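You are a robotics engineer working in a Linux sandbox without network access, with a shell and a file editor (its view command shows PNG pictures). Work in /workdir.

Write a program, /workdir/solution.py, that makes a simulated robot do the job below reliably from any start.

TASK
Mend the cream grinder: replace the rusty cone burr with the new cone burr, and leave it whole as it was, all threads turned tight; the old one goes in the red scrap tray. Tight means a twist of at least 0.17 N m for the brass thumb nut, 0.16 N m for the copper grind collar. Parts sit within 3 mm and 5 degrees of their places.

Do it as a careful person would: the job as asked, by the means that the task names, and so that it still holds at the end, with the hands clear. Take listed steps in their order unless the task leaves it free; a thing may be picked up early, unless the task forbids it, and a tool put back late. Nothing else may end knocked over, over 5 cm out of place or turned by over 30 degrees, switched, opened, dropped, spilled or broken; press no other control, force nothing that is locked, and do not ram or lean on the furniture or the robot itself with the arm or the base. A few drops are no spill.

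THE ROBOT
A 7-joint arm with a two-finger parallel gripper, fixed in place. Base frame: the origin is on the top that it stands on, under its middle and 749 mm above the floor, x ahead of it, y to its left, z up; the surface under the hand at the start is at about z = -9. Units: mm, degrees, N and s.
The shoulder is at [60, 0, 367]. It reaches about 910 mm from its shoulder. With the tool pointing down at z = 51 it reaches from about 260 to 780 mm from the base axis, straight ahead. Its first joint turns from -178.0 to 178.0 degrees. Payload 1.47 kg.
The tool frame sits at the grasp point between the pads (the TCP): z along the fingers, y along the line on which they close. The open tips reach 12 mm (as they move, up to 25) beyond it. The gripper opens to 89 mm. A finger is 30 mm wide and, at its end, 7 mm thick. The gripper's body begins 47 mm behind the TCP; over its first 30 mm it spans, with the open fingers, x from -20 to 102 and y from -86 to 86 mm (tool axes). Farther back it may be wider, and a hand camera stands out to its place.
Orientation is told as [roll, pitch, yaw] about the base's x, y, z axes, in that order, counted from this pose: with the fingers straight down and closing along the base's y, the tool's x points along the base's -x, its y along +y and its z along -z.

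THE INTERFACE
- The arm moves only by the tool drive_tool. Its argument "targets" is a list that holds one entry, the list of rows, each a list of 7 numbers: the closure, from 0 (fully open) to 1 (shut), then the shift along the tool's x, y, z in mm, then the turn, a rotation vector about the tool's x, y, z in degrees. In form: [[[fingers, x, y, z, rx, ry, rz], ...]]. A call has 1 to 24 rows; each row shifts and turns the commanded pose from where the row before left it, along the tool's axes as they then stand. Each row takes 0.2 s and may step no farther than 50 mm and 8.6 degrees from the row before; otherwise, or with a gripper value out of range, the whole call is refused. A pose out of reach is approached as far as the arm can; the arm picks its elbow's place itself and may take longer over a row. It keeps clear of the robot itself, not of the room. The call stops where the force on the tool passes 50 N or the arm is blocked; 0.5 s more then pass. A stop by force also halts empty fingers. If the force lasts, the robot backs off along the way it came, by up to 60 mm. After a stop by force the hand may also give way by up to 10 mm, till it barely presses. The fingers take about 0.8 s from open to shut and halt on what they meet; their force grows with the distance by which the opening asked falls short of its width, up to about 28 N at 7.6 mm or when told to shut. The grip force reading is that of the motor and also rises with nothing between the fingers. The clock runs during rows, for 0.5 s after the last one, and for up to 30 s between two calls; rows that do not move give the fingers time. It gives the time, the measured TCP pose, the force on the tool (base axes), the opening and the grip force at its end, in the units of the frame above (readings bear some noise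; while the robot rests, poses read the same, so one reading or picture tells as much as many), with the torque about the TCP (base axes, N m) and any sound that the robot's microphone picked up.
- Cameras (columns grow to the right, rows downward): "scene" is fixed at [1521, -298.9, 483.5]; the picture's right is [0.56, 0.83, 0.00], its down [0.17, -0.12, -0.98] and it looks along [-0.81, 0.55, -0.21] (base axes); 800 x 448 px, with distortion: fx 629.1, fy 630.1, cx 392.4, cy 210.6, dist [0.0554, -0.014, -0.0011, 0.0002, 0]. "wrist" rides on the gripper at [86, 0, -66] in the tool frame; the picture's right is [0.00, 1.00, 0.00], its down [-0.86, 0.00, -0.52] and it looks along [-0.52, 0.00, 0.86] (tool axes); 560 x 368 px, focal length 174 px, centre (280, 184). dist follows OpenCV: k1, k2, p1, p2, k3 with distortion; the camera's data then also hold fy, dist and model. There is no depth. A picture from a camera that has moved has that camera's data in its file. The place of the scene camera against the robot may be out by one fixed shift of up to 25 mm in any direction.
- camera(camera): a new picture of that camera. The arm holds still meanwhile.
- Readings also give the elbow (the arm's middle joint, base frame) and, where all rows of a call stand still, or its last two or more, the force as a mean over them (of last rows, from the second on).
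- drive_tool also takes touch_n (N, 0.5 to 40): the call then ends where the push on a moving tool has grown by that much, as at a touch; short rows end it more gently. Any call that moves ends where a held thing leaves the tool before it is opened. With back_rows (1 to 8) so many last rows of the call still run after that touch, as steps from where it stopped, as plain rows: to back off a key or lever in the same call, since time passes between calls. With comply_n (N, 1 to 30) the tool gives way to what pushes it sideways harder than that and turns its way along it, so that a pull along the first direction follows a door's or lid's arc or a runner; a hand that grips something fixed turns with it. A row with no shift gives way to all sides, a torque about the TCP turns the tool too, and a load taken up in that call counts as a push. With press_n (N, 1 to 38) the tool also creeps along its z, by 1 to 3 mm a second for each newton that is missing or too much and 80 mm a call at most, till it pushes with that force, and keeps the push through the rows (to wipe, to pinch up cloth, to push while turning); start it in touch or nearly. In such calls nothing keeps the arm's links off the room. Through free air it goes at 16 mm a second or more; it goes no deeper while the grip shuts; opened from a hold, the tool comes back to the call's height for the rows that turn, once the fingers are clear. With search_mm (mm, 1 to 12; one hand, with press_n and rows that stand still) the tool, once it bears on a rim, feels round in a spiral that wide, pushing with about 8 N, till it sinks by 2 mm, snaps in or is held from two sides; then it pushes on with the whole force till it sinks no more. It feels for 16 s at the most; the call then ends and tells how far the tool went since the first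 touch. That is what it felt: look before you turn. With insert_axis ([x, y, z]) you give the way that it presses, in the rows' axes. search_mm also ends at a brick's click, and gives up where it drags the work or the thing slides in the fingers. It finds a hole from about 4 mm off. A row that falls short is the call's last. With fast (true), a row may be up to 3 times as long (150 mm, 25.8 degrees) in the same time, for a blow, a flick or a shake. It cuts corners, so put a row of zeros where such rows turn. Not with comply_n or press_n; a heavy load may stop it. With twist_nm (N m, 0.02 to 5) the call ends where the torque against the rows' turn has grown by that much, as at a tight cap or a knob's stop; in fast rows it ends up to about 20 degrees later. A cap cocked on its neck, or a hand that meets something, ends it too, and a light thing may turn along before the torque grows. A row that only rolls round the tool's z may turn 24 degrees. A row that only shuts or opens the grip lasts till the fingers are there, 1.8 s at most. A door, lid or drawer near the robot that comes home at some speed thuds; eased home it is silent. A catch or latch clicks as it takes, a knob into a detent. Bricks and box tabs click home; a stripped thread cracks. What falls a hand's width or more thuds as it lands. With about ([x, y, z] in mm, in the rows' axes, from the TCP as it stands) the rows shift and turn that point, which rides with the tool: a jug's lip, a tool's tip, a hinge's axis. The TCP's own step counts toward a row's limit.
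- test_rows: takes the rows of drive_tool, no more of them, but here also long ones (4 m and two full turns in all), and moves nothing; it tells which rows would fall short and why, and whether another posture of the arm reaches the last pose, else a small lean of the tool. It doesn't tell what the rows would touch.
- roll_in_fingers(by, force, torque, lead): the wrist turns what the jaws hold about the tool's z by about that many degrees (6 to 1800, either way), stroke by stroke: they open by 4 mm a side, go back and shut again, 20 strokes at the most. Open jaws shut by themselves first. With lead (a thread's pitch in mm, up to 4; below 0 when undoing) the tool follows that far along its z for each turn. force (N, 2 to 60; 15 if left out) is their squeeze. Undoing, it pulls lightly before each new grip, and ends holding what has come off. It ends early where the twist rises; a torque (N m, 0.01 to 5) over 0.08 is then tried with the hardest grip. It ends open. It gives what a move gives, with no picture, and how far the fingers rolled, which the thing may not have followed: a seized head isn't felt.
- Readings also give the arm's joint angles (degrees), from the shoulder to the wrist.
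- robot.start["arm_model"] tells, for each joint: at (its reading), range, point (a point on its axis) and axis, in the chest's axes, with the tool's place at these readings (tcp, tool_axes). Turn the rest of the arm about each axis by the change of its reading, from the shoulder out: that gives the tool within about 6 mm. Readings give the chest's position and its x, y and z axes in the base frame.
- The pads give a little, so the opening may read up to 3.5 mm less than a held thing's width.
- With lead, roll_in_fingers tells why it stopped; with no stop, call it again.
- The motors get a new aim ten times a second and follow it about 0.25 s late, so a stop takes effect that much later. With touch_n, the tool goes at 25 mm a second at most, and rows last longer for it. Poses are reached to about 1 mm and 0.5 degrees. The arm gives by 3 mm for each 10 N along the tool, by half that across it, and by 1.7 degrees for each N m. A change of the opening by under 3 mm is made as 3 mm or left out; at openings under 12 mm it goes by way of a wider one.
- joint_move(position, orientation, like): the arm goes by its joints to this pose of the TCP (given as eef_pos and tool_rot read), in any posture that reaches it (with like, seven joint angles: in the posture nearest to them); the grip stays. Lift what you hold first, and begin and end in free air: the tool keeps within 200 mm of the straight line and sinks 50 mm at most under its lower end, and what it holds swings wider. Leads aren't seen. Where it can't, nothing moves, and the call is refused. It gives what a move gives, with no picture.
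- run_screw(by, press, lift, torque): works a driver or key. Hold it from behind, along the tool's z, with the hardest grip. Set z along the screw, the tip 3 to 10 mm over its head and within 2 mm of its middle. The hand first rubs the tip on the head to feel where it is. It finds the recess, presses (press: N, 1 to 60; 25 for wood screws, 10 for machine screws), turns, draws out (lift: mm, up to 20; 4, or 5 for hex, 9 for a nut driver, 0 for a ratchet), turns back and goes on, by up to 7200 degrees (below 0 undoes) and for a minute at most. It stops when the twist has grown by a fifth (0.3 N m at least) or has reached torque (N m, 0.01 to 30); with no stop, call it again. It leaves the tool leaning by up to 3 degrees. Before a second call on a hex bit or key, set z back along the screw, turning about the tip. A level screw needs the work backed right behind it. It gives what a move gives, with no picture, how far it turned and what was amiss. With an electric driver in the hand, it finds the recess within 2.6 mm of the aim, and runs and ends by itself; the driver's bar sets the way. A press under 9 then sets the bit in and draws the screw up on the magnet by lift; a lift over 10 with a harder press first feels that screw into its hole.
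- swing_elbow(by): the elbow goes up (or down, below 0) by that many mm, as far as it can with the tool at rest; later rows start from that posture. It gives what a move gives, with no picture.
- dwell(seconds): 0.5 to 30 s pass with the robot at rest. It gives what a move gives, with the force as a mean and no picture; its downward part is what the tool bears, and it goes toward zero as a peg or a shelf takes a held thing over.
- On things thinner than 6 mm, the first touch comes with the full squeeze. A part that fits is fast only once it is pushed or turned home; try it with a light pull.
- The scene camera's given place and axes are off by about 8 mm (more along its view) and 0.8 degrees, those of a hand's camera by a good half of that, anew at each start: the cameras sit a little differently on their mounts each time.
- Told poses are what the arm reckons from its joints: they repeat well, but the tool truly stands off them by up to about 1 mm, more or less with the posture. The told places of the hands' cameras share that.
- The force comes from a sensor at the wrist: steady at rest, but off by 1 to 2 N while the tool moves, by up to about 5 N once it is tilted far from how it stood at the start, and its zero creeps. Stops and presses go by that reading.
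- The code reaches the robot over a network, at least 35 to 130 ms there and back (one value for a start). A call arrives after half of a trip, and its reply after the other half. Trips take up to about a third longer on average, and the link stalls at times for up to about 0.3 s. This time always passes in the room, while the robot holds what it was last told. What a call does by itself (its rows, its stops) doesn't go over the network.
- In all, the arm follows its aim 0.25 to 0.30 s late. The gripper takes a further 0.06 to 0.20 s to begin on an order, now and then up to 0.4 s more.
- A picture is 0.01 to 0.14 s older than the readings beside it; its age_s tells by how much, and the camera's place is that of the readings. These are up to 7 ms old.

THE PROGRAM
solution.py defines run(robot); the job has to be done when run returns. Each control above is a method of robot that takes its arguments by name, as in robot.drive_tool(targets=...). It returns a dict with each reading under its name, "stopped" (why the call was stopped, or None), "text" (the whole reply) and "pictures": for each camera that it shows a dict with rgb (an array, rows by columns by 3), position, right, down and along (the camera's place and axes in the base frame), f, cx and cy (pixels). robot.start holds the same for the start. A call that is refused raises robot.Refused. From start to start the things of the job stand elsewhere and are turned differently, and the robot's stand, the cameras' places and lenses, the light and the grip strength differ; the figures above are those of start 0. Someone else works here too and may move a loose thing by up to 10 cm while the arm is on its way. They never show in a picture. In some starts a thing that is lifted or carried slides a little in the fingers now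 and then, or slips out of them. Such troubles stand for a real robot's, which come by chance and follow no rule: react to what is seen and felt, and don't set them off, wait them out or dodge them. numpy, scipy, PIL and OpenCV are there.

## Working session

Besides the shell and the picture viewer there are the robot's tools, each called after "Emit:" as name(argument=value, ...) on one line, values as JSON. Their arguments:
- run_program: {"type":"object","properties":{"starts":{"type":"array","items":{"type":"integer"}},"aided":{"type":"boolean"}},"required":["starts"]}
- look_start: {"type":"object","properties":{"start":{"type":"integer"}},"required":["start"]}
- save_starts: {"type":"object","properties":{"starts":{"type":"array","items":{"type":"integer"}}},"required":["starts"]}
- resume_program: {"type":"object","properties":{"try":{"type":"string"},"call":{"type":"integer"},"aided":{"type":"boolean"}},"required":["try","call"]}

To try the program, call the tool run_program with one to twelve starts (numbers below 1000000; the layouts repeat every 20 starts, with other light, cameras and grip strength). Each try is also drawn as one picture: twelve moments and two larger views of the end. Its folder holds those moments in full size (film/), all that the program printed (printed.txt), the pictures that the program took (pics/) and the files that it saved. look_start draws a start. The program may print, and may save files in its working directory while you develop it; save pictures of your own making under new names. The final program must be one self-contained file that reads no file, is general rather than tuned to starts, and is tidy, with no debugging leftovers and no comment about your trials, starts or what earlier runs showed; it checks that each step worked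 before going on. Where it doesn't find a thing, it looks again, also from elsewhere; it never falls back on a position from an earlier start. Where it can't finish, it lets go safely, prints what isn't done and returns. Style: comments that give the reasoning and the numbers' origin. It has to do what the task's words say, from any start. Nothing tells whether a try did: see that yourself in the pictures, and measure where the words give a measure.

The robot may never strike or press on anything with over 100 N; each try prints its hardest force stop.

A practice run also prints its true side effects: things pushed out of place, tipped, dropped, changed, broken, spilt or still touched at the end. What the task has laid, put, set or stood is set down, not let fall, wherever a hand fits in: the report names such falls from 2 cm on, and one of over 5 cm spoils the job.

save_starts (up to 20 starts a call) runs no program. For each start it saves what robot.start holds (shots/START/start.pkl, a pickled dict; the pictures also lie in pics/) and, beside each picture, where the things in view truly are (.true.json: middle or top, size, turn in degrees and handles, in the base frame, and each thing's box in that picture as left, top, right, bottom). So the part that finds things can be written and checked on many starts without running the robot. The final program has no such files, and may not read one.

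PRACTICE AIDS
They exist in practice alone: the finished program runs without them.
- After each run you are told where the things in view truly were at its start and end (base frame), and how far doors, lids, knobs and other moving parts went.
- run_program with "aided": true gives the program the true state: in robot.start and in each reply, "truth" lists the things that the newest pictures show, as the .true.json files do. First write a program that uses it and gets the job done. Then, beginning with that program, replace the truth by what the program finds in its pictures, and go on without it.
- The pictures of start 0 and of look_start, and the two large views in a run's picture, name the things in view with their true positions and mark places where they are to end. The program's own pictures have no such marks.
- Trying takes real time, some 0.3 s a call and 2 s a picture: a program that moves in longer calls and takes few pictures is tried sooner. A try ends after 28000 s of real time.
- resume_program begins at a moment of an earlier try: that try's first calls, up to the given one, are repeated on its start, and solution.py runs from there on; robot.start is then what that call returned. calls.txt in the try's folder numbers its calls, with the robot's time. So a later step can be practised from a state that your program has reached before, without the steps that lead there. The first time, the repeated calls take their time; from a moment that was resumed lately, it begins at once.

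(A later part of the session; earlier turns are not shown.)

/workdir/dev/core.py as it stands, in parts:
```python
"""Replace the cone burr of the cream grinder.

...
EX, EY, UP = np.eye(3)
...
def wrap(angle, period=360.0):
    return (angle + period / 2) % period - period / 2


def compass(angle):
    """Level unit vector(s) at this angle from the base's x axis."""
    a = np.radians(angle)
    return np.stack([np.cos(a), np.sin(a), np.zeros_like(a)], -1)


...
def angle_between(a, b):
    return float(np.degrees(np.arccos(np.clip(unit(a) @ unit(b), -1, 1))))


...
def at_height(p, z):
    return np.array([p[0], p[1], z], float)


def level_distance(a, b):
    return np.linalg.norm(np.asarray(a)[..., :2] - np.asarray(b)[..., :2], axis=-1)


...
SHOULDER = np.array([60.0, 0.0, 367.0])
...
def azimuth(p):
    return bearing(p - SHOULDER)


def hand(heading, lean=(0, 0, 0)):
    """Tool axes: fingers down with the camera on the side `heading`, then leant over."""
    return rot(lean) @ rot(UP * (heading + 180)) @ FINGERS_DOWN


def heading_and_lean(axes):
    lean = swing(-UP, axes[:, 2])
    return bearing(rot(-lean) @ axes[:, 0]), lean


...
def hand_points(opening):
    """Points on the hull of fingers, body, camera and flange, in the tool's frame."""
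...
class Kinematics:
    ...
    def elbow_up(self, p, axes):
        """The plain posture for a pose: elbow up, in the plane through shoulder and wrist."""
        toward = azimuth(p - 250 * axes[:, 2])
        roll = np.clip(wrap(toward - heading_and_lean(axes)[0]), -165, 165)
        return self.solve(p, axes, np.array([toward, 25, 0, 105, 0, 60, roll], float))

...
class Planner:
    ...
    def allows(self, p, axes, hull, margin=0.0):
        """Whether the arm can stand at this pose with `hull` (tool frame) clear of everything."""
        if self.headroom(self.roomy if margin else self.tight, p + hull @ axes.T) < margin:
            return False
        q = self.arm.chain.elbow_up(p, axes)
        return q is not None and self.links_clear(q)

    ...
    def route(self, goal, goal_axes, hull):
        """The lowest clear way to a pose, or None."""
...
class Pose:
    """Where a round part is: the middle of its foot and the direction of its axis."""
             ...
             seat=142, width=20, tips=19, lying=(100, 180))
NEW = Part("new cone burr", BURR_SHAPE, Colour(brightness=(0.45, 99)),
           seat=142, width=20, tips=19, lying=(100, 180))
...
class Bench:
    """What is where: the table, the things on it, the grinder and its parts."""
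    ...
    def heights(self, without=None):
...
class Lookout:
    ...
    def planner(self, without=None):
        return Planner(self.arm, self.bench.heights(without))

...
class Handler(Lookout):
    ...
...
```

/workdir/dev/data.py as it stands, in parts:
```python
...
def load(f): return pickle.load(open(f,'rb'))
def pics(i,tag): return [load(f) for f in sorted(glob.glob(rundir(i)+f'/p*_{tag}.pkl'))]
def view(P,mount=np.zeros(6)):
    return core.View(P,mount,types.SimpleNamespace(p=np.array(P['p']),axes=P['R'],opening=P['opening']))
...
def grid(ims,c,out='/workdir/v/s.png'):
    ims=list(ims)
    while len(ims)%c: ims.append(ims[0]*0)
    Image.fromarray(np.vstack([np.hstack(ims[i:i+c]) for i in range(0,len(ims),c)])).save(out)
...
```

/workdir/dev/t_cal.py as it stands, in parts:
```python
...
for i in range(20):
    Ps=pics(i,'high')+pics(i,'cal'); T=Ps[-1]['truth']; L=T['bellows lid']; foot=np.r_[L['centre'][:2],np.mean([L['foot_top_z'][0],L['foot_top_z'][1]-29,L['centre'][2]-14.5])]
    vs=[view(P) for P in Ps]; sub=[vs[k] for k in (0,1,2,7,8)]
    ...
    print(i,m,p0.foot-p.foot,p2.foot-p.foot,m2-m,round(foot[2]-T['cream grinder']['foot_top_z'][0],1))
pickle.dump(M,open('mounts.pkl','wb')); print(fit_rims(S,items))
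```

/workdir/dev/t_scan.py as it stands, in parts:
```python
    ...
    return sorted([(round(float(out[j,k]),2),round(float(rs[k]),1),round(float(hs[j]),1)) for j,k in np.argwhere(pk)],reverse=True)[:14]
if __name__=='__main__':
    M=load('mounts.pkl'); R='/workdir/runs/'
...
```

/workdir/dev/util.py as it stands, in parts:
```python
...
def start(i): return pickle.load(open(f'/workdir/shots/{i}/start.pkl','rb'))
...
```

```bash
        merit = 2 * ndimage.uniform_filter1d(red, 28, mode="wrap") - 2 * ndimage.uniform_filter1d(red, 56, mode="wrap")
        if merit.max() < 0.3:
            return None
        offsets = wrap(angles - angles[merit.argmax()])
        return angles[merit.argmax()] + np.average(offsets, weights=red * (abs(offsets) < 14))

    def take_loose(self, part):
        """Take a part that lies about, from above and on its axis, wherever it has got to."""
        bench = self.bench
        if part not in bench.loose:
            self.find(part, bench.axis)
        tabs = None
        for _ in range(8):
            self.make_handy(part)
            pose = bench.loose[part]
            headings = [azimuth(pose.foot) + side for side in SIDES]
            if tabs is not None:
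                headings = [headings[0] + wrap(tabs - headings[0], 180) + side for side in (0, 180, 30, -30)]
            if not self.hover(part, pose, pose.foot[2] + part.shape.height, headings):
                self.shift(part)
                continue
            view = self.look()
            seen, score = self.fit_upright(part.shape, pose, view, 14)
            if score < 0.3:
                self.find(part, pose.foot)
                continue
            bench.loose[part] = seen
            if part is RING:
                tabs = self.tab_bearing(view, seen)
                heading = heading_and_lean(self.arm.axes)[0]
                if tabs is None or abs(wrap(tabs - heading, 180)) > 35:
                    tabs = heading + 90 if tabs is None else tabs
                    continue
            if level_distance(seen.foot, self.arm.p) < 5:
                return self.grip(part, Pose.upright(at_height(seen.foot, pose.foot[2])))
        raise Trouble(f"the {part.name} cannot be got hold of")

    def grip(self, part, pose):
        """From right above an upright part, go down and grip it."""
        if not self.lower(self.grip_point(part, pose), 5, force=5):
            self.let_go(min(part.width + 30, FULL_OPENING))
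            raise Trouble(f"the fingers met something on the way to the {part.name}")
        self.shut_on(part, pose)

    def placings(self, part, in_hand, spot, tilts=(0, 10, 20)):
        """Tool poses that set a held part on a spot with one of these tilts, as (cost, p, axes)."""
        heading, lean = heading_and_lean(rot(swing(hand(0) @ in_hand.axis, UP)) @ hand(0))
        surface, found = part.shape.surface(in_hand), []
        for side in range(-135, 136, 15):
            turn = rot(UP * (azimuth(spot) + side - heading))
            upright = turn @ hand(heading, lean)
            # Tilt the part so that the hand leans less, or, if it hardly does, so that it reaches further.
            about = -turn @ unit(lean) if np.linalg.norm(lean) > 15 else outward_lean(spot, 1)
            for tilt in tilts:
                axes = rot(about * tilt) @ upright
                leaning = angle_between(axes[:, 2], -UP)
                if leaning < 62:
                    p = at_height(spot - axes @ in_hand.at(part.shape.height / 2), spot[2] - (surface @ axes[2]).min())
                    found.append((leaning + 1.3 * tilt + 0.05 * abs(side), p, axes))
        return sorted(found, key=lambda placing: placing[0])

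    def set_down(self, p, axes):
        """Lower the held part until it stands, about where the TCP is at `p`, and let go."""
        arm, part = self.arm, self.held
        if self.travel([(p + rise * UP, axes) for rise in (28, 45)], margin=0) is None:
            raise OutOfReach(f"there is no clear way to set the {part.name} down")
        in_the_air = self.lower(p - 12 * UP, 17)
        self.check_hold()
        if in_the_air:
            raise Trouble(f"there is nothing to bear the {part.name}")
        pose = self.in_hand.carried_by(at_height(arm.p, p[2]), arm.axes)
        self.bench.loose[part] = pose if pose.tilt > 3 else Pose.upright(pose.foot)
        self.let_go(min(part.width + 34, FULL_OPENING), 35)

    def park(self):
        """Stand the held part on bare table near the grinder."""
        part, bench = self.held, self.bench
        planner, hull = self.planner(), hand_points(min(part.width + 34, FULL_OPENING))
        for spot in bench.free_spots(part.shape.radius + 42):
            axes = hand(azimuth(spot))
            p = spot - axes @ self.in_hand.foot
            roomy = all(planner.allows(p + UP, hand(azimuth(spot) + side), hull, 0.1) for side in (0, 90, -90))
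            if not roomy or bench.lookup(bench.bare, *spot[:2]) < 1:
                continue
            if self.travel([(p + 55 * UP - 60 * axes[:, 0], axes)]) is None:
                continue
            view = self.look()
            patch = spot + (part.shape.radius + 10) * lattice(*[np.linspace(-1, 1, 13)] * 2, [0])
            if TABLE_GREY.fits(view.colours(patch), bench.grey).mean() > 0.85:
                return self.set_down(p, axes)
            bench.bare &= level_distance(bench.cells, spot) > 70  # something has been put there
        raise OutOfReach(f"there is no room to put the {part.name}")

    def grasps(self, part, pose):
        """Ways to pinch a part across its axis however it lies, as (cost, p, axes, width)."""
        shape, frame, found = part.shape, pose.frame(), []
        widest = shape.corners[shape.corners[:, 0] > shape.radius - 0.1, 1].mean()
        for extra, height, width in ((0, part.tips + 5, part.width), (40, widest, 2 * shape.radius)):
            tip = tip_reach(width)
            pad = lattice(np.linspace(-15, 15, 11), [width / 2 + 1], tip - np.arange(0, 40, 3))
            for around, slant in lattice(np.arange(0, 360, 10), np.arange(-180, 180, 7.5)):
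                across = frame @ compass(around)
                if pose.tilt > 45:  # count from the level direction, so that it is among those tried
                    across = rot(pose.axis * around) @ unit(np.cross(UP, pose.axis + 1e-3 * EX))
                along = rot(across * slant) @ -pose.axis
                leaning = angle_between(along, -UP)
                if leaning > 56 or abs(across[2]) > 0.45:
                    continue
                axes = np.column_stack([np.cross(across, along), across, along])
                for off_middle, depth in ((0, 12), (0, 6), (9, 6), (-9, 6)):
                    p = pose.at(height) - axes @ [off_middle, 0, tip - depth]
                    if not shape.contains((p + pad @ axes.T - pose.foot) @ frame).any():
                        cost = extra + leaning + 60 * abs(across[2]) + abs(off_middle) - depth
                        found.append((cost, p, axes, width))
        return found

    def plan_shift(self, part):
        """Pairs of a grasp and a placing on open table, best first: upright if that can be done."""
        pose, planner, plans = self.bench.loose[part], self.planner(without=part), []
        spots = np.vstack([self.bench.free_spots(room, part)[:1] for room in (150, 120, 90, 60)])[:2]
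        grasps = sorted(self.grasps(part, pose),
                        key=lambda grasp: grasp[0] + 1.3 * max(angle_between(grasp[2][:, 2], -pose.axis) - 55, 0))
        for tilts in ((0, 10, 20), (min(part.lying[0], 100),)):
            for _, p, axes, width in grasps:
                hull, in_hand = np.vstack([hand_points(width + 18), hand_points(width)]), pose.seen_from(p, axes)
                slant = angle_between(in_hand.axis, -UP)
                if len(plans) >= 12 or slant - max(tilts) > 62 or not planner.allows(p, axes, hull):
                    continue
                placings = [placing for spot in spots for placing in self.placings(part, in_hand, spot, tilts)]
                placing = next((each[1:] for each in placings if planner.allows(*each[1:], hull, 2.5)), None)
                if placing:
                    plans.append((p, axes, width, placing))
        return plans

    def shift(self, part):
        """Bring a part out onto open table, standing it up as far as one grip allows."""
        pose = self.bench.loose[part]
        for p, axes, width, placing in self.plan_shift(part):
            if self.travel([(p + (part.shape.radius + 15) * UP, axes)], width + 18, margin=0) is None:
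                continue
            if not self.lower(p, 6) and self.arm.p[2] > p[2] + 3:
                self.let_go(width + 25)
                raise Trouble(f"the fingers met something on the way to the {part.name}")
            self.shut_on(part, pose, width)
            self.lift_clear()
            self.set_down(*placing)
            near = self.bench.loose[part].at(part.shape.height / 2)
            pose = self.examine(part, near)
            if pose is None:
                return self.find(part, near)
            self.bench.loose[part] = pose
            return None
        raise OutOfReach(f"the {part.name} cannot be reached")

    def make_handy(self, part):
        """See to it that a loose part stands upright where the hand can take it from above."""
        for _ in range(5):
            pose, planner = self.bench.loose[part], self.planner(without=part)
            grip, hull = self.grip_point(part, pose) + UP, hand_points(min(part.width + 24, FULL_OPENING))
            if pose.tilt < 7 and abs(level_distance(grip, SHOULDER) - 455) < 205:
                if any(planner.allows(grip, hand(azimuth(grip) + side), hull) for side in SIDES):
                    return
            self.shift(part)
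        raise Trouble(f"the {part.name} will not stand up")


EOF
cat > src/60_job.py <<'EOF'
# ---------------------------------------------------------------- the repair

WIND = 145.0  # how far the hand rolls to either side in a screwing stroke


class Mender(Handler):
    """Takes the grinder apart, swaps the burr and puts it together again."""

    def __init__(self, robot):
        super().__init__(robot)
        self.slots = None  # the direction of the neck's two slots, against the grinder's yaw

    def over_grinder(self, part, heading):
        """Go above the topmost part, and see that the grinder is where it was."""
        bench = self.bench
        if not self.hover(part, bench.seat(part), bench.stack_top(), [heading]):
            raise OutOfReach("the grinder cannot be reached")
        view = self.look()
        if not self.sight_grinder(view):
            raise Trouble("the grinder is not as it was left")
        return view

    def slot_heading(self):
        outward = azimuth(self.bench.axis)
        return outward + wrap(self.bench.yaw + (self.slots or 0) - outward, 180)

    def regrip(self, part, wound):
        """Let go of a threaded part, roll the hand back to `wound` and grip it again."""
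        arm = self.arm
        height = arm.p[2] - self.in_hand.foot[2]
        self.held = None
        arm.fingers(part.width + 12)
        arm.roll(wound - arm.wound)
        arm.settle()
        pose = Pose.upright(at_height(self.bench.axis, height))
        goal = self.grip_point(part, pose)
        if np.linalg.norm(goal - arm.aim) > 0.3:
            arm.move(goal)
        self.shut_on(part, pose)

    def comes_away(self):
        """A light pull, which tells a part that is loose from one that its thread holds."""
        free = self.arm.move(self.arm.aim + 5 * UP, pace=1, touch_n=4)
        self.check_hold()
        return free

    def unscrew(self, part):
        for _ in range(14):
            self.arm.roll(-WIND - self.arm.wound, part.pitch)
            if self.comes_away():
                return
            self.regrip(part, WIND)
        raise Trouble(f"the {part.name} does not come off")

    def take(self, part):
        """End with the part in the fingers, held from above and clear of everything."""
        bench = self.bench
        if self.held is part:
            return
        if part in bench.fitted:
            heading = self.slot_heading() if part is RING else azimuth(bench.axis) - WIND * bool(part.pitch)
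            view = self.over_grinder(part, heading)
            tabs = self.tab_bearing(view, bench.seat(part)) if part is RING else None
            if tabs is not None:
                self.slots = wrap(tabs - bench.yaw, 180)
            self.grip(part, bench.seat(part))
            if part.pitch:
                self.unscrew(part)
        else:
            self.take_loose(part)
        self.lift_clear()

    def fetch_spare(self, part):
        """Make sure of the new burr before anything is taken apart."""
        if part not in self.bench.loose:
            self.find(part, self.bench.panels.get("card", [self.bench.axis])[0])
        self.make_handy(part)

    def take_off(self, part):
        self.take(part)
        self.park()

    def scrap(self, part):
        """Stand the old burr in the middle of the tray."""
        bench = self.bench
        self.take(part)
        view = self.look_at(bench.panels["tray"][0] - 70 * compass(azimuth(bench.panels["tray"][0])), 200, 0)
        if not (view and bench.find_panel("tray", [view])):
            raise Trouble("the scrap tray is not to be seen")
        planner, hull = self.planner(), hand_points(part.width + 34)
        for _, p, axes in self.placings(part, self.in_hand, bench.panels["tray"][0] + TRAY_FLOOR * UP):
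            if planner.allows(p, axes, hull) and planner.allows(p + 45 * UP, axes, hull):
                return self.set_down(p, axes)
        raise OutOfReach("the scrap tray cannot be reached")

    def sight_held(self, view):
        """Measure how the part sits in the fingers now; it may have slid down them."""
        arm, shape = self.arm, self.held.shape
        pose = self.in_hand.carried_by(arm.p, arm.axes)
        across, closing, along = arm.axes.T
        shifts = lattice([-0.6, 0, 0.6], np.arange(-2, 22, 0.7)) @ [across, along]
        pose = Pose(pose.foot + shifts[shape.agreement(pose, [view], shifts, blur=0.7).argmax()], pose.axis)
        pose = shape.refine(pose, [view], [0.4 * across, 0.4 * closing, 2 * along], reaches=(1.5, 1.25))
        if shape.agreement(pose, [view])[0] > 0.3 and self.held is not BELLOWS:
            self.in_hand = pose.seen_from(arm.p, arm.axes)

    def offer(self, part, heading):
        """Bring the held part over its seat. The TCP's place when the part is home."""
        arm, bench = self.arm, self.bench
        axes = hand(heading)
        above = at_height(bench.axis, bench.stack_top() + 25 + self.in_hand.foot[2])
        # Short of the axis, one picture shows both the seat and the part in the fingers.
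        if self.travel([(above - (part.shape.radius + 25) * axes[:, 0], axes)], margin=0) is None:
            raise OutOfReach("the grinder cannot be reached")
        view = self.look()
        self.sight_held(view)
        if not self.sight_grinder(view):
            raise Trouble("the grinder is not as it was left")
        if part is RING:
            tabs = self.tab_bearing(view, self.in_hand.carried_by(arm.p, arm.axes))
            if tabs is not None:
                axes = hand(heading + wrap(self.slot_heading() - tabs, 180))
        home = bench.seat(part).foot - axes @ self.in_hand.foot
        arm.move(at_height(home, max(arm.aim[2], bench.stack_top() + 20 + self.in_hand.foot[2])), axes, pace=20)
        self.check_hold()
        return home

    def screw_on(self, part):
        arm = self.arm
        for stroke in range(14):
            if stroke < 2:
                arm.move(arm.aim - 1.2 * UP)
            if not arm.roll(WIND - arm.wound, part.pitch, pace=12, twist_nm=0.08):
                break
            if stroke < 2 and self.comes_away():
                self.lower(arm.aim - 12 * UP, 12)
            self.regrip(part, -WIND)
        self.regrip(part, 0)
        for _ in range(20):
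            arm.roll(3, part.pitch, rest=2)
            if arm.twist > 0.27:
                return
        raise Trouble(f"the {part.name} does not come tight")

    def fit(self, part):
        arm, bench = self.arm, self.bench
        self.take(part)
        heading = self.slot_heading() if part is RING else azimuth(bench.axis) + WIND * bool(part.pitch)
        home = self.offer(part, heading)
        entry = bench.stack_top() - bench.seat(part).foot[2]
        self.lower(home - 4 * UP, entry + 9)
        self.check_hold()
        proud = {NUT: 7, COLLAR: 6}.get(part, 0)
        if arm.p[2] > home[2] + proud + 1.5:
            arm.drive([np.zeros(6)] * 3, press_n=8, search_mm=3)
            self.lower(at_height(arm.aim, home[2] - 4), 99)
            self.check_hold()
        if arm.p[2] > home[2] + proud + 2:
            self.lift_clear()
            raise Trouble(f"the {part.name} does not go into its place")
        if part.pitch:
            self.screw_on(part)
        bench.fitted.append(part)
        self.let_go(min(part.width + 24, FULL_OPENING), bench.stack_top() + 37 - arm.p[2])
        if not self.sight_grinder(self.look()):
            raise Trouble(f"the {part.name} does not sit right")

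    def persist(self, step, part):
        """Do a step, and when it goes wrong, go at it again from how things then are."""
        for tries_left in reversed(range(3)):
            try:
                return step(part)
            except Trouble as trouble:
                if not tries_left:
                    raise
                print(f"Trying again: {trouble}.")

    def mend(self):
        self.survey()
        self.persist(self.fetch_spare, NEW)
        for part in (LID, BELLOWS, HOPPER, COLLAR, RING, NUT):
            self.persist(self.take_off, part)
        self.persist(self.scrap, RUSTY)
        for part in (NEW, NUT, RING, COLLAR, HOPPER, BELLOWS, LID):
            self.persist(self.fit, part)


def run(robot):
    mender = Mender(robot)
    try:
        mender.mend()
        print("Done.")
    except (Trouble, robot.Refused) as trouble:
        print(f"Not done: {trouble}.")
EOF
python3 - <<'EOF'
f='/workdir/dev/src/20_vision.py'; s=open(f).read()
a=s.index('    def hides('); b=s.index('    def outline(')
s=s[:a]+'''    def contains(self, points):
        """Which of these points, given in the shape's own frame, lie inside its body."""
        rows = np.rint(points[..., 2] / self.CELL + 2).astype(int).clip(0, self.solid.shape[0] - 1)
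        columns = np.rint(np.hypot(points[..., 0], points[..., 1]) / self.CELL).astype(int)
        return self.solid[rows, columns.clip(0, self.solid.shape[1] - 1)] > 0

    def hides(self, points, eye):
        rays = points[:, None] + unit(eye - points)[:, None] * np.arange(0.7, 70, 0.9)[:, None]
        return self.contains(rays).any(1)

'''+s[b:]
open(f,'w').write(s)
f='/workdir/dev/src/30_things.py'; s=open(f).read()
s=s.replace("TRAY_SIZE, TRAY_RIM","TAB_TOP = 6.0  # of the ring burr's tabs, over its foot\nTRAY_SIZE, TRAY_RIM",1)
open(f,'w').write(s)
EOF
cat > trace.py <<'EOF'


# ======== development harness (not part of the final program) ========
import pickle as _pk, time as _time, inspect as _insp, functools as _ft, traceback as _tb
_L = open('log.txt', 'w'); _S = dict(depth=0, n=0, calls=0, truth={}, job=None)
def _f(x):
    if isinstance(x, Part): return x.name.split()[-1] if x not in (NEW, RUSTY, RING) else x.name.split()[0]
    if isinstance(x, Pose): return f'P({_f(x.foot)} t{x.tilt:.1f}@{bearing(x.axis):.0f})'
    if isinstance(x, View): return f"V{x.picture.get('n', 0)}"
    if isinstance(x, Shape): return 'S'
    if isinstance(x, np.ndarray):
        if x.shape == (3, 3): h, l = heading_and_lean(x); return f'H({h:.1f} l{l[0]:.1f},{l[1]:.1f})'
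        return '[' + ' '.join(f'{v:.1f}' for v in x) + ']' if x.ndim == 1 and len(x) < 9 else f'A{x.shape}'
    if isinstance(x, (float, np.floating)): return f'{x:.2f}'
    if isinstance(x, (list, tuple)): return '(' + ', '.join(_f(v) for v in x[:4]) + (f' ..{len(x)}' if len(x) > 4 else '') + ')'
    if callable(x): return getattr(x, '__name__', 'fn')
    return str(x)
def log(*a): print(' ' * _S['depth'] + ' '.join(_f(x) for x in a), file=_L, flush=True)
def _wrap(cls, name, quiet):
    fn = getattr(cls, name)
    @_ft.wraps(fn)
    def w(self, *a, **k):
        if isinstance(self, Lookout): _S['job'] = self
        if not quiet: log('>' + name, *a)
        _S['depth'] += 1; t = _time.process_time()
        try: r = fn(self, *a, **k)
        except Exception as e:
            _S['depth'] -= 1
            if not getattr(e, 'logged', 0): log('!!' + name, repr(e)); e.logged = 1
            raise
        _S['depth'] -= 1; t = _time.process_time() - t
        if name in ('sight_held', 'shut_on'): log('=' + name, self.in_hand, r)
        elif name == 'sight_grinder': log('=' + name, r, self.bench.axis, self.bench.yaw)
        elif name == 'survey': log('=survey', self.mount, self.bench.axis, self.bench.yaw, *[(k, *v) for k, v in self.bench.panels.items()])
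        elif quiet: log('=' + name, *a[:quiet - 1], '->', r, f'{t:.0f}s' if t > 2 else '')
        return r
    setattr(cls, name, w)
for _c in (Lookout, Handler, Mender):
    for _n, _v in list(vars(_c).items()):
        if _insp.isfunction(_v) and _n not in ('__init__', 'look', 'hull', 'planner', 'check_hold', 'travel', 'grip_point', 'placings', 'grasps', 'slot_heading', 'look_at', 'look_round', 'persist', 'mend', 'hover', 'take', 'lower', 'let_go', 'lift_clear'):
            _wrap(_c, _n, {'fit_upright': 3, 'resting_places': 2, 'spot_lid': 1, 'tab_bearing': 1, 'plan_shift': 1, 'sight_held': 1, 'sight_grinder': 1, 'shut_on': 1, 'comes_away': 1, 'sits_right': 2, 'seat_error': 2}.get(_n, 0))
_wrap(Bench, 'find_panel', 2)
class _Proxy:
    def __init__(s, r): s.r = r; s.start = r.start; s.Refused = r.Refused; s.note(r.start); _pk.dump(r.start, open('start.pkl', 'wb'))
    def note(s, o):
        for t in o.get('truth', []):
            if 'centre' in t: _S['truth'][t['name']] = t
    def __getattr__(s, name):
        def call(**k):
            o = getattr(s.r, name)(**k); s.note(o); _S['calls'] += 1; j = _S['job']
            if name == 'camera':
                P = o['pictures'][k['camera']]; _S['n'] += 1; P['n'] = _S['n']
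                tag = [f.function for f in _insp.stack()[1:] if f.function not in ('w', 'look', 'call', 'look_at', 'look_round', '<listcomp>', '<genexpr>')][0]
                b = j.bench
                _pk.dump(dict(P, p=j.arm.p, R=j.arm.axes, opening=j.arm.opening, truth=dict(_S['truth']), mount=j.mount, held=j.held and j.held.name, in_hand=j.held and (j.in_hand.foot, j.in_hand.axis),
                              bench=b and dict(axis=b.axis, yaw=b.yaw, grey=b.grey, fitted=[x.name for x in b.fitted], loose={x.name: (v.foot, v.axis) for x, v in b.loose.items()}, panels=dict(b.panels))), open(f"p{_S['n']:03d}_{tag}.pkl", 'wb'))
                log(f"#{_S['calls']} pic {_S['n']} {tag}")
            elif 'eef_pos' in o:
                R = Rotation.from_euler('xyz', o['tool_rot'], degrees=True).as_matrix() @ FINGERS_DOWN; rows = np.array(k.get('targets', [[[0] * 7]])[0], float)
                st = (o['stopped'] or '').replace('stopped in ', '').split(';')[0].replace('the force on the tool changed by as much as was asked', 'touch').replace('the torque grew by the amount asked', 'twist')
                extra = [l for l in o['text'].split('\n') if any(w in l for w in ('sound', 'hear', 'click', 'crack', 'thud', 'first touch', 'short'))]
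                t = j and j.held and _S['truth'].get(j.held.name)
                log(f"#{_S['calls']} t{o['clock']:.0f} {len(rows)}r d{_f(rows[:, 1:4].sum(0))} rz{rows[:, 6].sum():.0f}", *[f'{a}={_f(v)}' for a, v in k.items() if a not in ('targets', 'like', 'position', 'orientation')], '|', np.array(o['eef_pos']), R,
                    'F', np.array(o.get('mean force', o['ft_force'])), f"T{o['torque'][2]:.2f} o{o['opening']:.1f}", st, *extra, f"true{t['centre']} tilt{t['tilt']}" if t else '')
            return o
        return call
_run = run
def run(robot):
    try: _run(_Proxy(robot))
    except Exception: log(_tb.format_exc()); raise
EOF
cat > x_extra.py <<'EOF'
def _extra(self):
    self.look_round(at_height(self.bench.axis, self.bench.stack_top() - 10), 60)
_park = Handler.park; _scrap = Mender.scrap
def _p(self): _park(self); _extra(self)
def _s(self, part): _scrap(self, part); _extra(self)
Handler.park = _p; Mender.scrap = _s
EOF
./build.sh trace.py x_extra.py && python3 -c "import core" && python3 -m pyflakes core.py 2>&1 | head; wc -l core.py
```

```text
python3.13: No module named pyflakes
1574 core.py
```

```bash
cd /workdir/dev && cat > t_plan.py <<'EOF'
from core import *; from data import *; import util,time,sys
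M=load('mounts.pkl')
def mk(i):
    Ps=pics(i,'high')+pics(i,'cal')[:4]; T=(pics(i,'cal')+pics(i,'burr'))[-1]['truth']; g=at_height(T['bellows']['centre'],T['cream grinder']['foot_top_z'][0])
    j=Mender(types.SimpleNamespace(start=util.start(i))); j.bench=Bench([view(P,M[i]) for P in Ps],g); put(j,g+330*UP,hand(azimuth(g))); return j,T
def put(j,p,R): a=j.arm; a.p=a.aim=p; a.axes=a.aim_axes=R; a.q=a.chain.elbow_up(p,R)
if __name__=='__main__':
  ims=[]
  for i in map(int,sys.argv[1:]):
    j,T=mk(i); B=T['new cone burr']; t=np.radians(B['tilt']); t0=time.time(); H=j.bench.heights(); th=time.time()-t0
    c=((j.bench.axis[:2]+1200)/4).astype(int); ims.append(cv2.applyColorMap(np.sqrt(np.clip(H.top-j.bench.z,0,255)*255).astype(np.uint8)[c[1]-140:c[1]+140,c[0]-140:c[0]+140],cv2.COLORMAP_JET)[::-1,:,::-1])
    for yaw in ([0] if B['tilt']==0 else range(0,360,90)):
        a=np.sin(t)*compass(yaw+azimuth(np.array(B['centre'])))+np.cos(t)*UP; j.bench.loose[NEW]=Pose(np.array(B['centre'])-15*a,a); t0=time.time(); pl=j.plan_shift(NEW); s='NO ROUTE'
        for k,(p,R,w,(p2,R2)) in enumerate(pl):
            put(j,j.bench.axis+330*UP,hand(azimuth(j.bench.axis))); P=j.planner(); hull=hand_points(89)
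            if P.allows(p+30*UP,R,hull) and P.route(p+30*UP,R,hull):
                put(j,p+30*UP,R); r2=j.planner(NEW).route(p2+28*UP,R2,hand_points(20))
                s=f'#{k} w{w:.0f} lean {angle_between(R[:,2],-UP):.0f} side {wrap(heading_and_lean(R)[0]-azimuth(p)):.0f} ytilt {R[2,1]:.2f} put lean {angle_between(R2[:,2],-UP):.0f} resid {angle_between(R2@R.T@a,UP):.0f} route2 {bool(r2)}'; break
        print(i,B['tilt'],yaw,int(level_distance(B['centre'],SHOULDER)),len(pl),s,f'{time.time()-t0:.1f}s',f'{th:.2f}',flush=True)
  grid(ims,5,f'/workdir/v/h{sys.argv[1]}.png')
EOF
timeout 500 python3 t_plan.py 0 1 5 6 7 8 > /tmp/a.txt 2>&1 & timeout 500 python3 t_plan.py 10 11 12 14 17 19 ; wait; cat /tmp/a.txt
```

```text
10 100 0 700 12 #0 w30 lean 3 side 0 ytilt -0.00 put lean 3 resid 100 route2 True 2.3s 0.13
10 100 90 700 12 #0 w30 lean 25 side -90 ytilt 0.00 put lean 25 resid 100 route2 True 2.0s 0.13
10 100 180 700 12 #0 w20 lean 3 side 0 ytilt 0.00 put lean 3 resid 100 route2 True 1.9s 0.13
10 100 270 700 12 #0 w20 lean 3 side 92 ytilt 0.00 put lean 3 resid 100 route2 True 2.0s 0.13
11 100 0 724 12 #0 w20 lean 13 side 0 ytilt -0.00 put lean 12 resid 100 route2 True 1.9s 0.06
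11 100 90 724 4 #0 w30 lean 22 side 94 ytilt 0.17 put lean 20 resid 100 route2 True 2.0s 0.06
11 100 180 724 12 #0 w30 lean 25 side 0 ytilt 0.00 put lean 25 resid 100 route2 True 2.0s 0.06
11 100 270 724 12 #0 w30 lean 20 side -91 ytilt -0.17 put lean 18 resid 100 route2 True 2.0s 0.06
12 100 0 621 12 #0 w30 lean 18 side 0 ytilt -0.00 put lean 18 resid 100 route2 True 2.0s 0.06
12 100 90 621 12 #0 w20 lean 5 side -92 ytilt 0.00 put lean 5 resid 100 route2 True 1.8s 0.06
12 100 180 621 12 #0 w20 lean 3 side 0 ytilt 0.00 put lean 3 resid 100 route2 True 1.9s 0.06
12 100 270 621 12 #0 w20 lean 3 side 92 ytilt 0.00 put lean 3 resid 100 route2 True 1.9s 0.06
14 100 0 382 12 #0 w30 lean 20 side -180 ytilt 0.17 put lean 18 resid 100 route2 False 1.8s 0.06
14 100 90 382 12 #0 w30 lean 25 side -89 ytilt 0.00 put lean 25 resid 100 route2 True 1.9s 0.06
14 100 180 382 12 #0 w30 lean 25 side -0 ytilt 0.00 put lean 25 resid 100 route2 True 2.0s 0.06
14 100 270 382 12 #0 w20 lean 3 side 93 ytilt 0.00 put lean 3 resid 100 route2 True 1.8s 0.06
17 0 0 747 12 #0 w20 lean 8 side 152 ytilt 0.00 put lean 8 resid 0 route2 True 6.6s 0.06
19 100 0 720 12 #0 w30 lean 10 side 1 ytilt 0.17 put lean 3 resid 100 route2 True 2.0s 0.06
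19 100 90 720 12 #0 w20 lean 10 side 90 ytilt 0.17 put lean 3 resid 100 route2 True 2.1s 0.06
19 100 180 720 12 #0 w20 lean 3 side 0 ytilt 0.00 put lean 3 resid 100 route2 True 1.8s 0.06
19 100 270 720 12 #0 w30 lean 10 side -93 ytilt -0.17 put lean 3 resid 100 route2 True 2.3s 0.06
0 100 0 634 11 #0 w30 lean 18 side 0 ytilt -0.00 put lean 18 resid 100 route2 True 2.2s 0.12
0 100 90 634 12 #0 w20 lean 10 side -93 ytilt 0.17 put lean 3 resid 100 route2 True 2.0s 0.12
0 100 180 634 6 #0 w20 lean 11 side -2 ytilt 0.17 put lean 5 resid 100 route2 True 2.0s 0.12
0 100 270 634 12 #0 w30 lean 40 side 89 ytilt 0.00 put lean 40 resid 100 route2 True 2.1s 0.12
1 100 0 737 12 #0 w20 lean 13 side 0 ytilt -0.00 put lean 12 resid 100 route2 True 2.3s 0.06
1 100 90 737 12 #0 w30 lean 20 side 91 ytilt 0.17 put lean 18 resid 100 route2 True 2.2s 0.06
1 100 180 737 12 #0 w30 lean 25 side 0 ytilt 0.00 put lean 25 resid 100 route2 True 2.0s 0.06
1 100 270 737 12 #0 w20 lean 10 side -90 ytilt -0.17 put lean 3 resid 100 route2 True 2.3s 0.06
5 0 0 199 12 NO ROUTE 6.5s 0.06
6 0 0 204 12 NO ROUTE 6.3s 0.06
7 0 0 763 12 #0 w20 lean 15 side 156 ytilt 0.00 put lean 15 resid 0 route2 True 6.9s 0.06
8 31 0 763 12 #0 w20 lean 14 side 0 ytilt -0.00 put lean 45 resid 0 route2 True 6.0s 0.05
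8 31 90 763 12 #0 w20 lean 13 side -113 ytilt -0.22 put lean 30 resid 0 route2 True 4.5s 0.05
8 31 180 763 12 #0 w20 lean 16 side -180 ytilt -0.00 put lean 15 resid 0 route2 True 4.2s 0.05
8 31 270 763 12 #0 w20 lean 12 side 111 ytilt 0.21 put lean 30 resid 0 route2 True 4.3s 0.05
```

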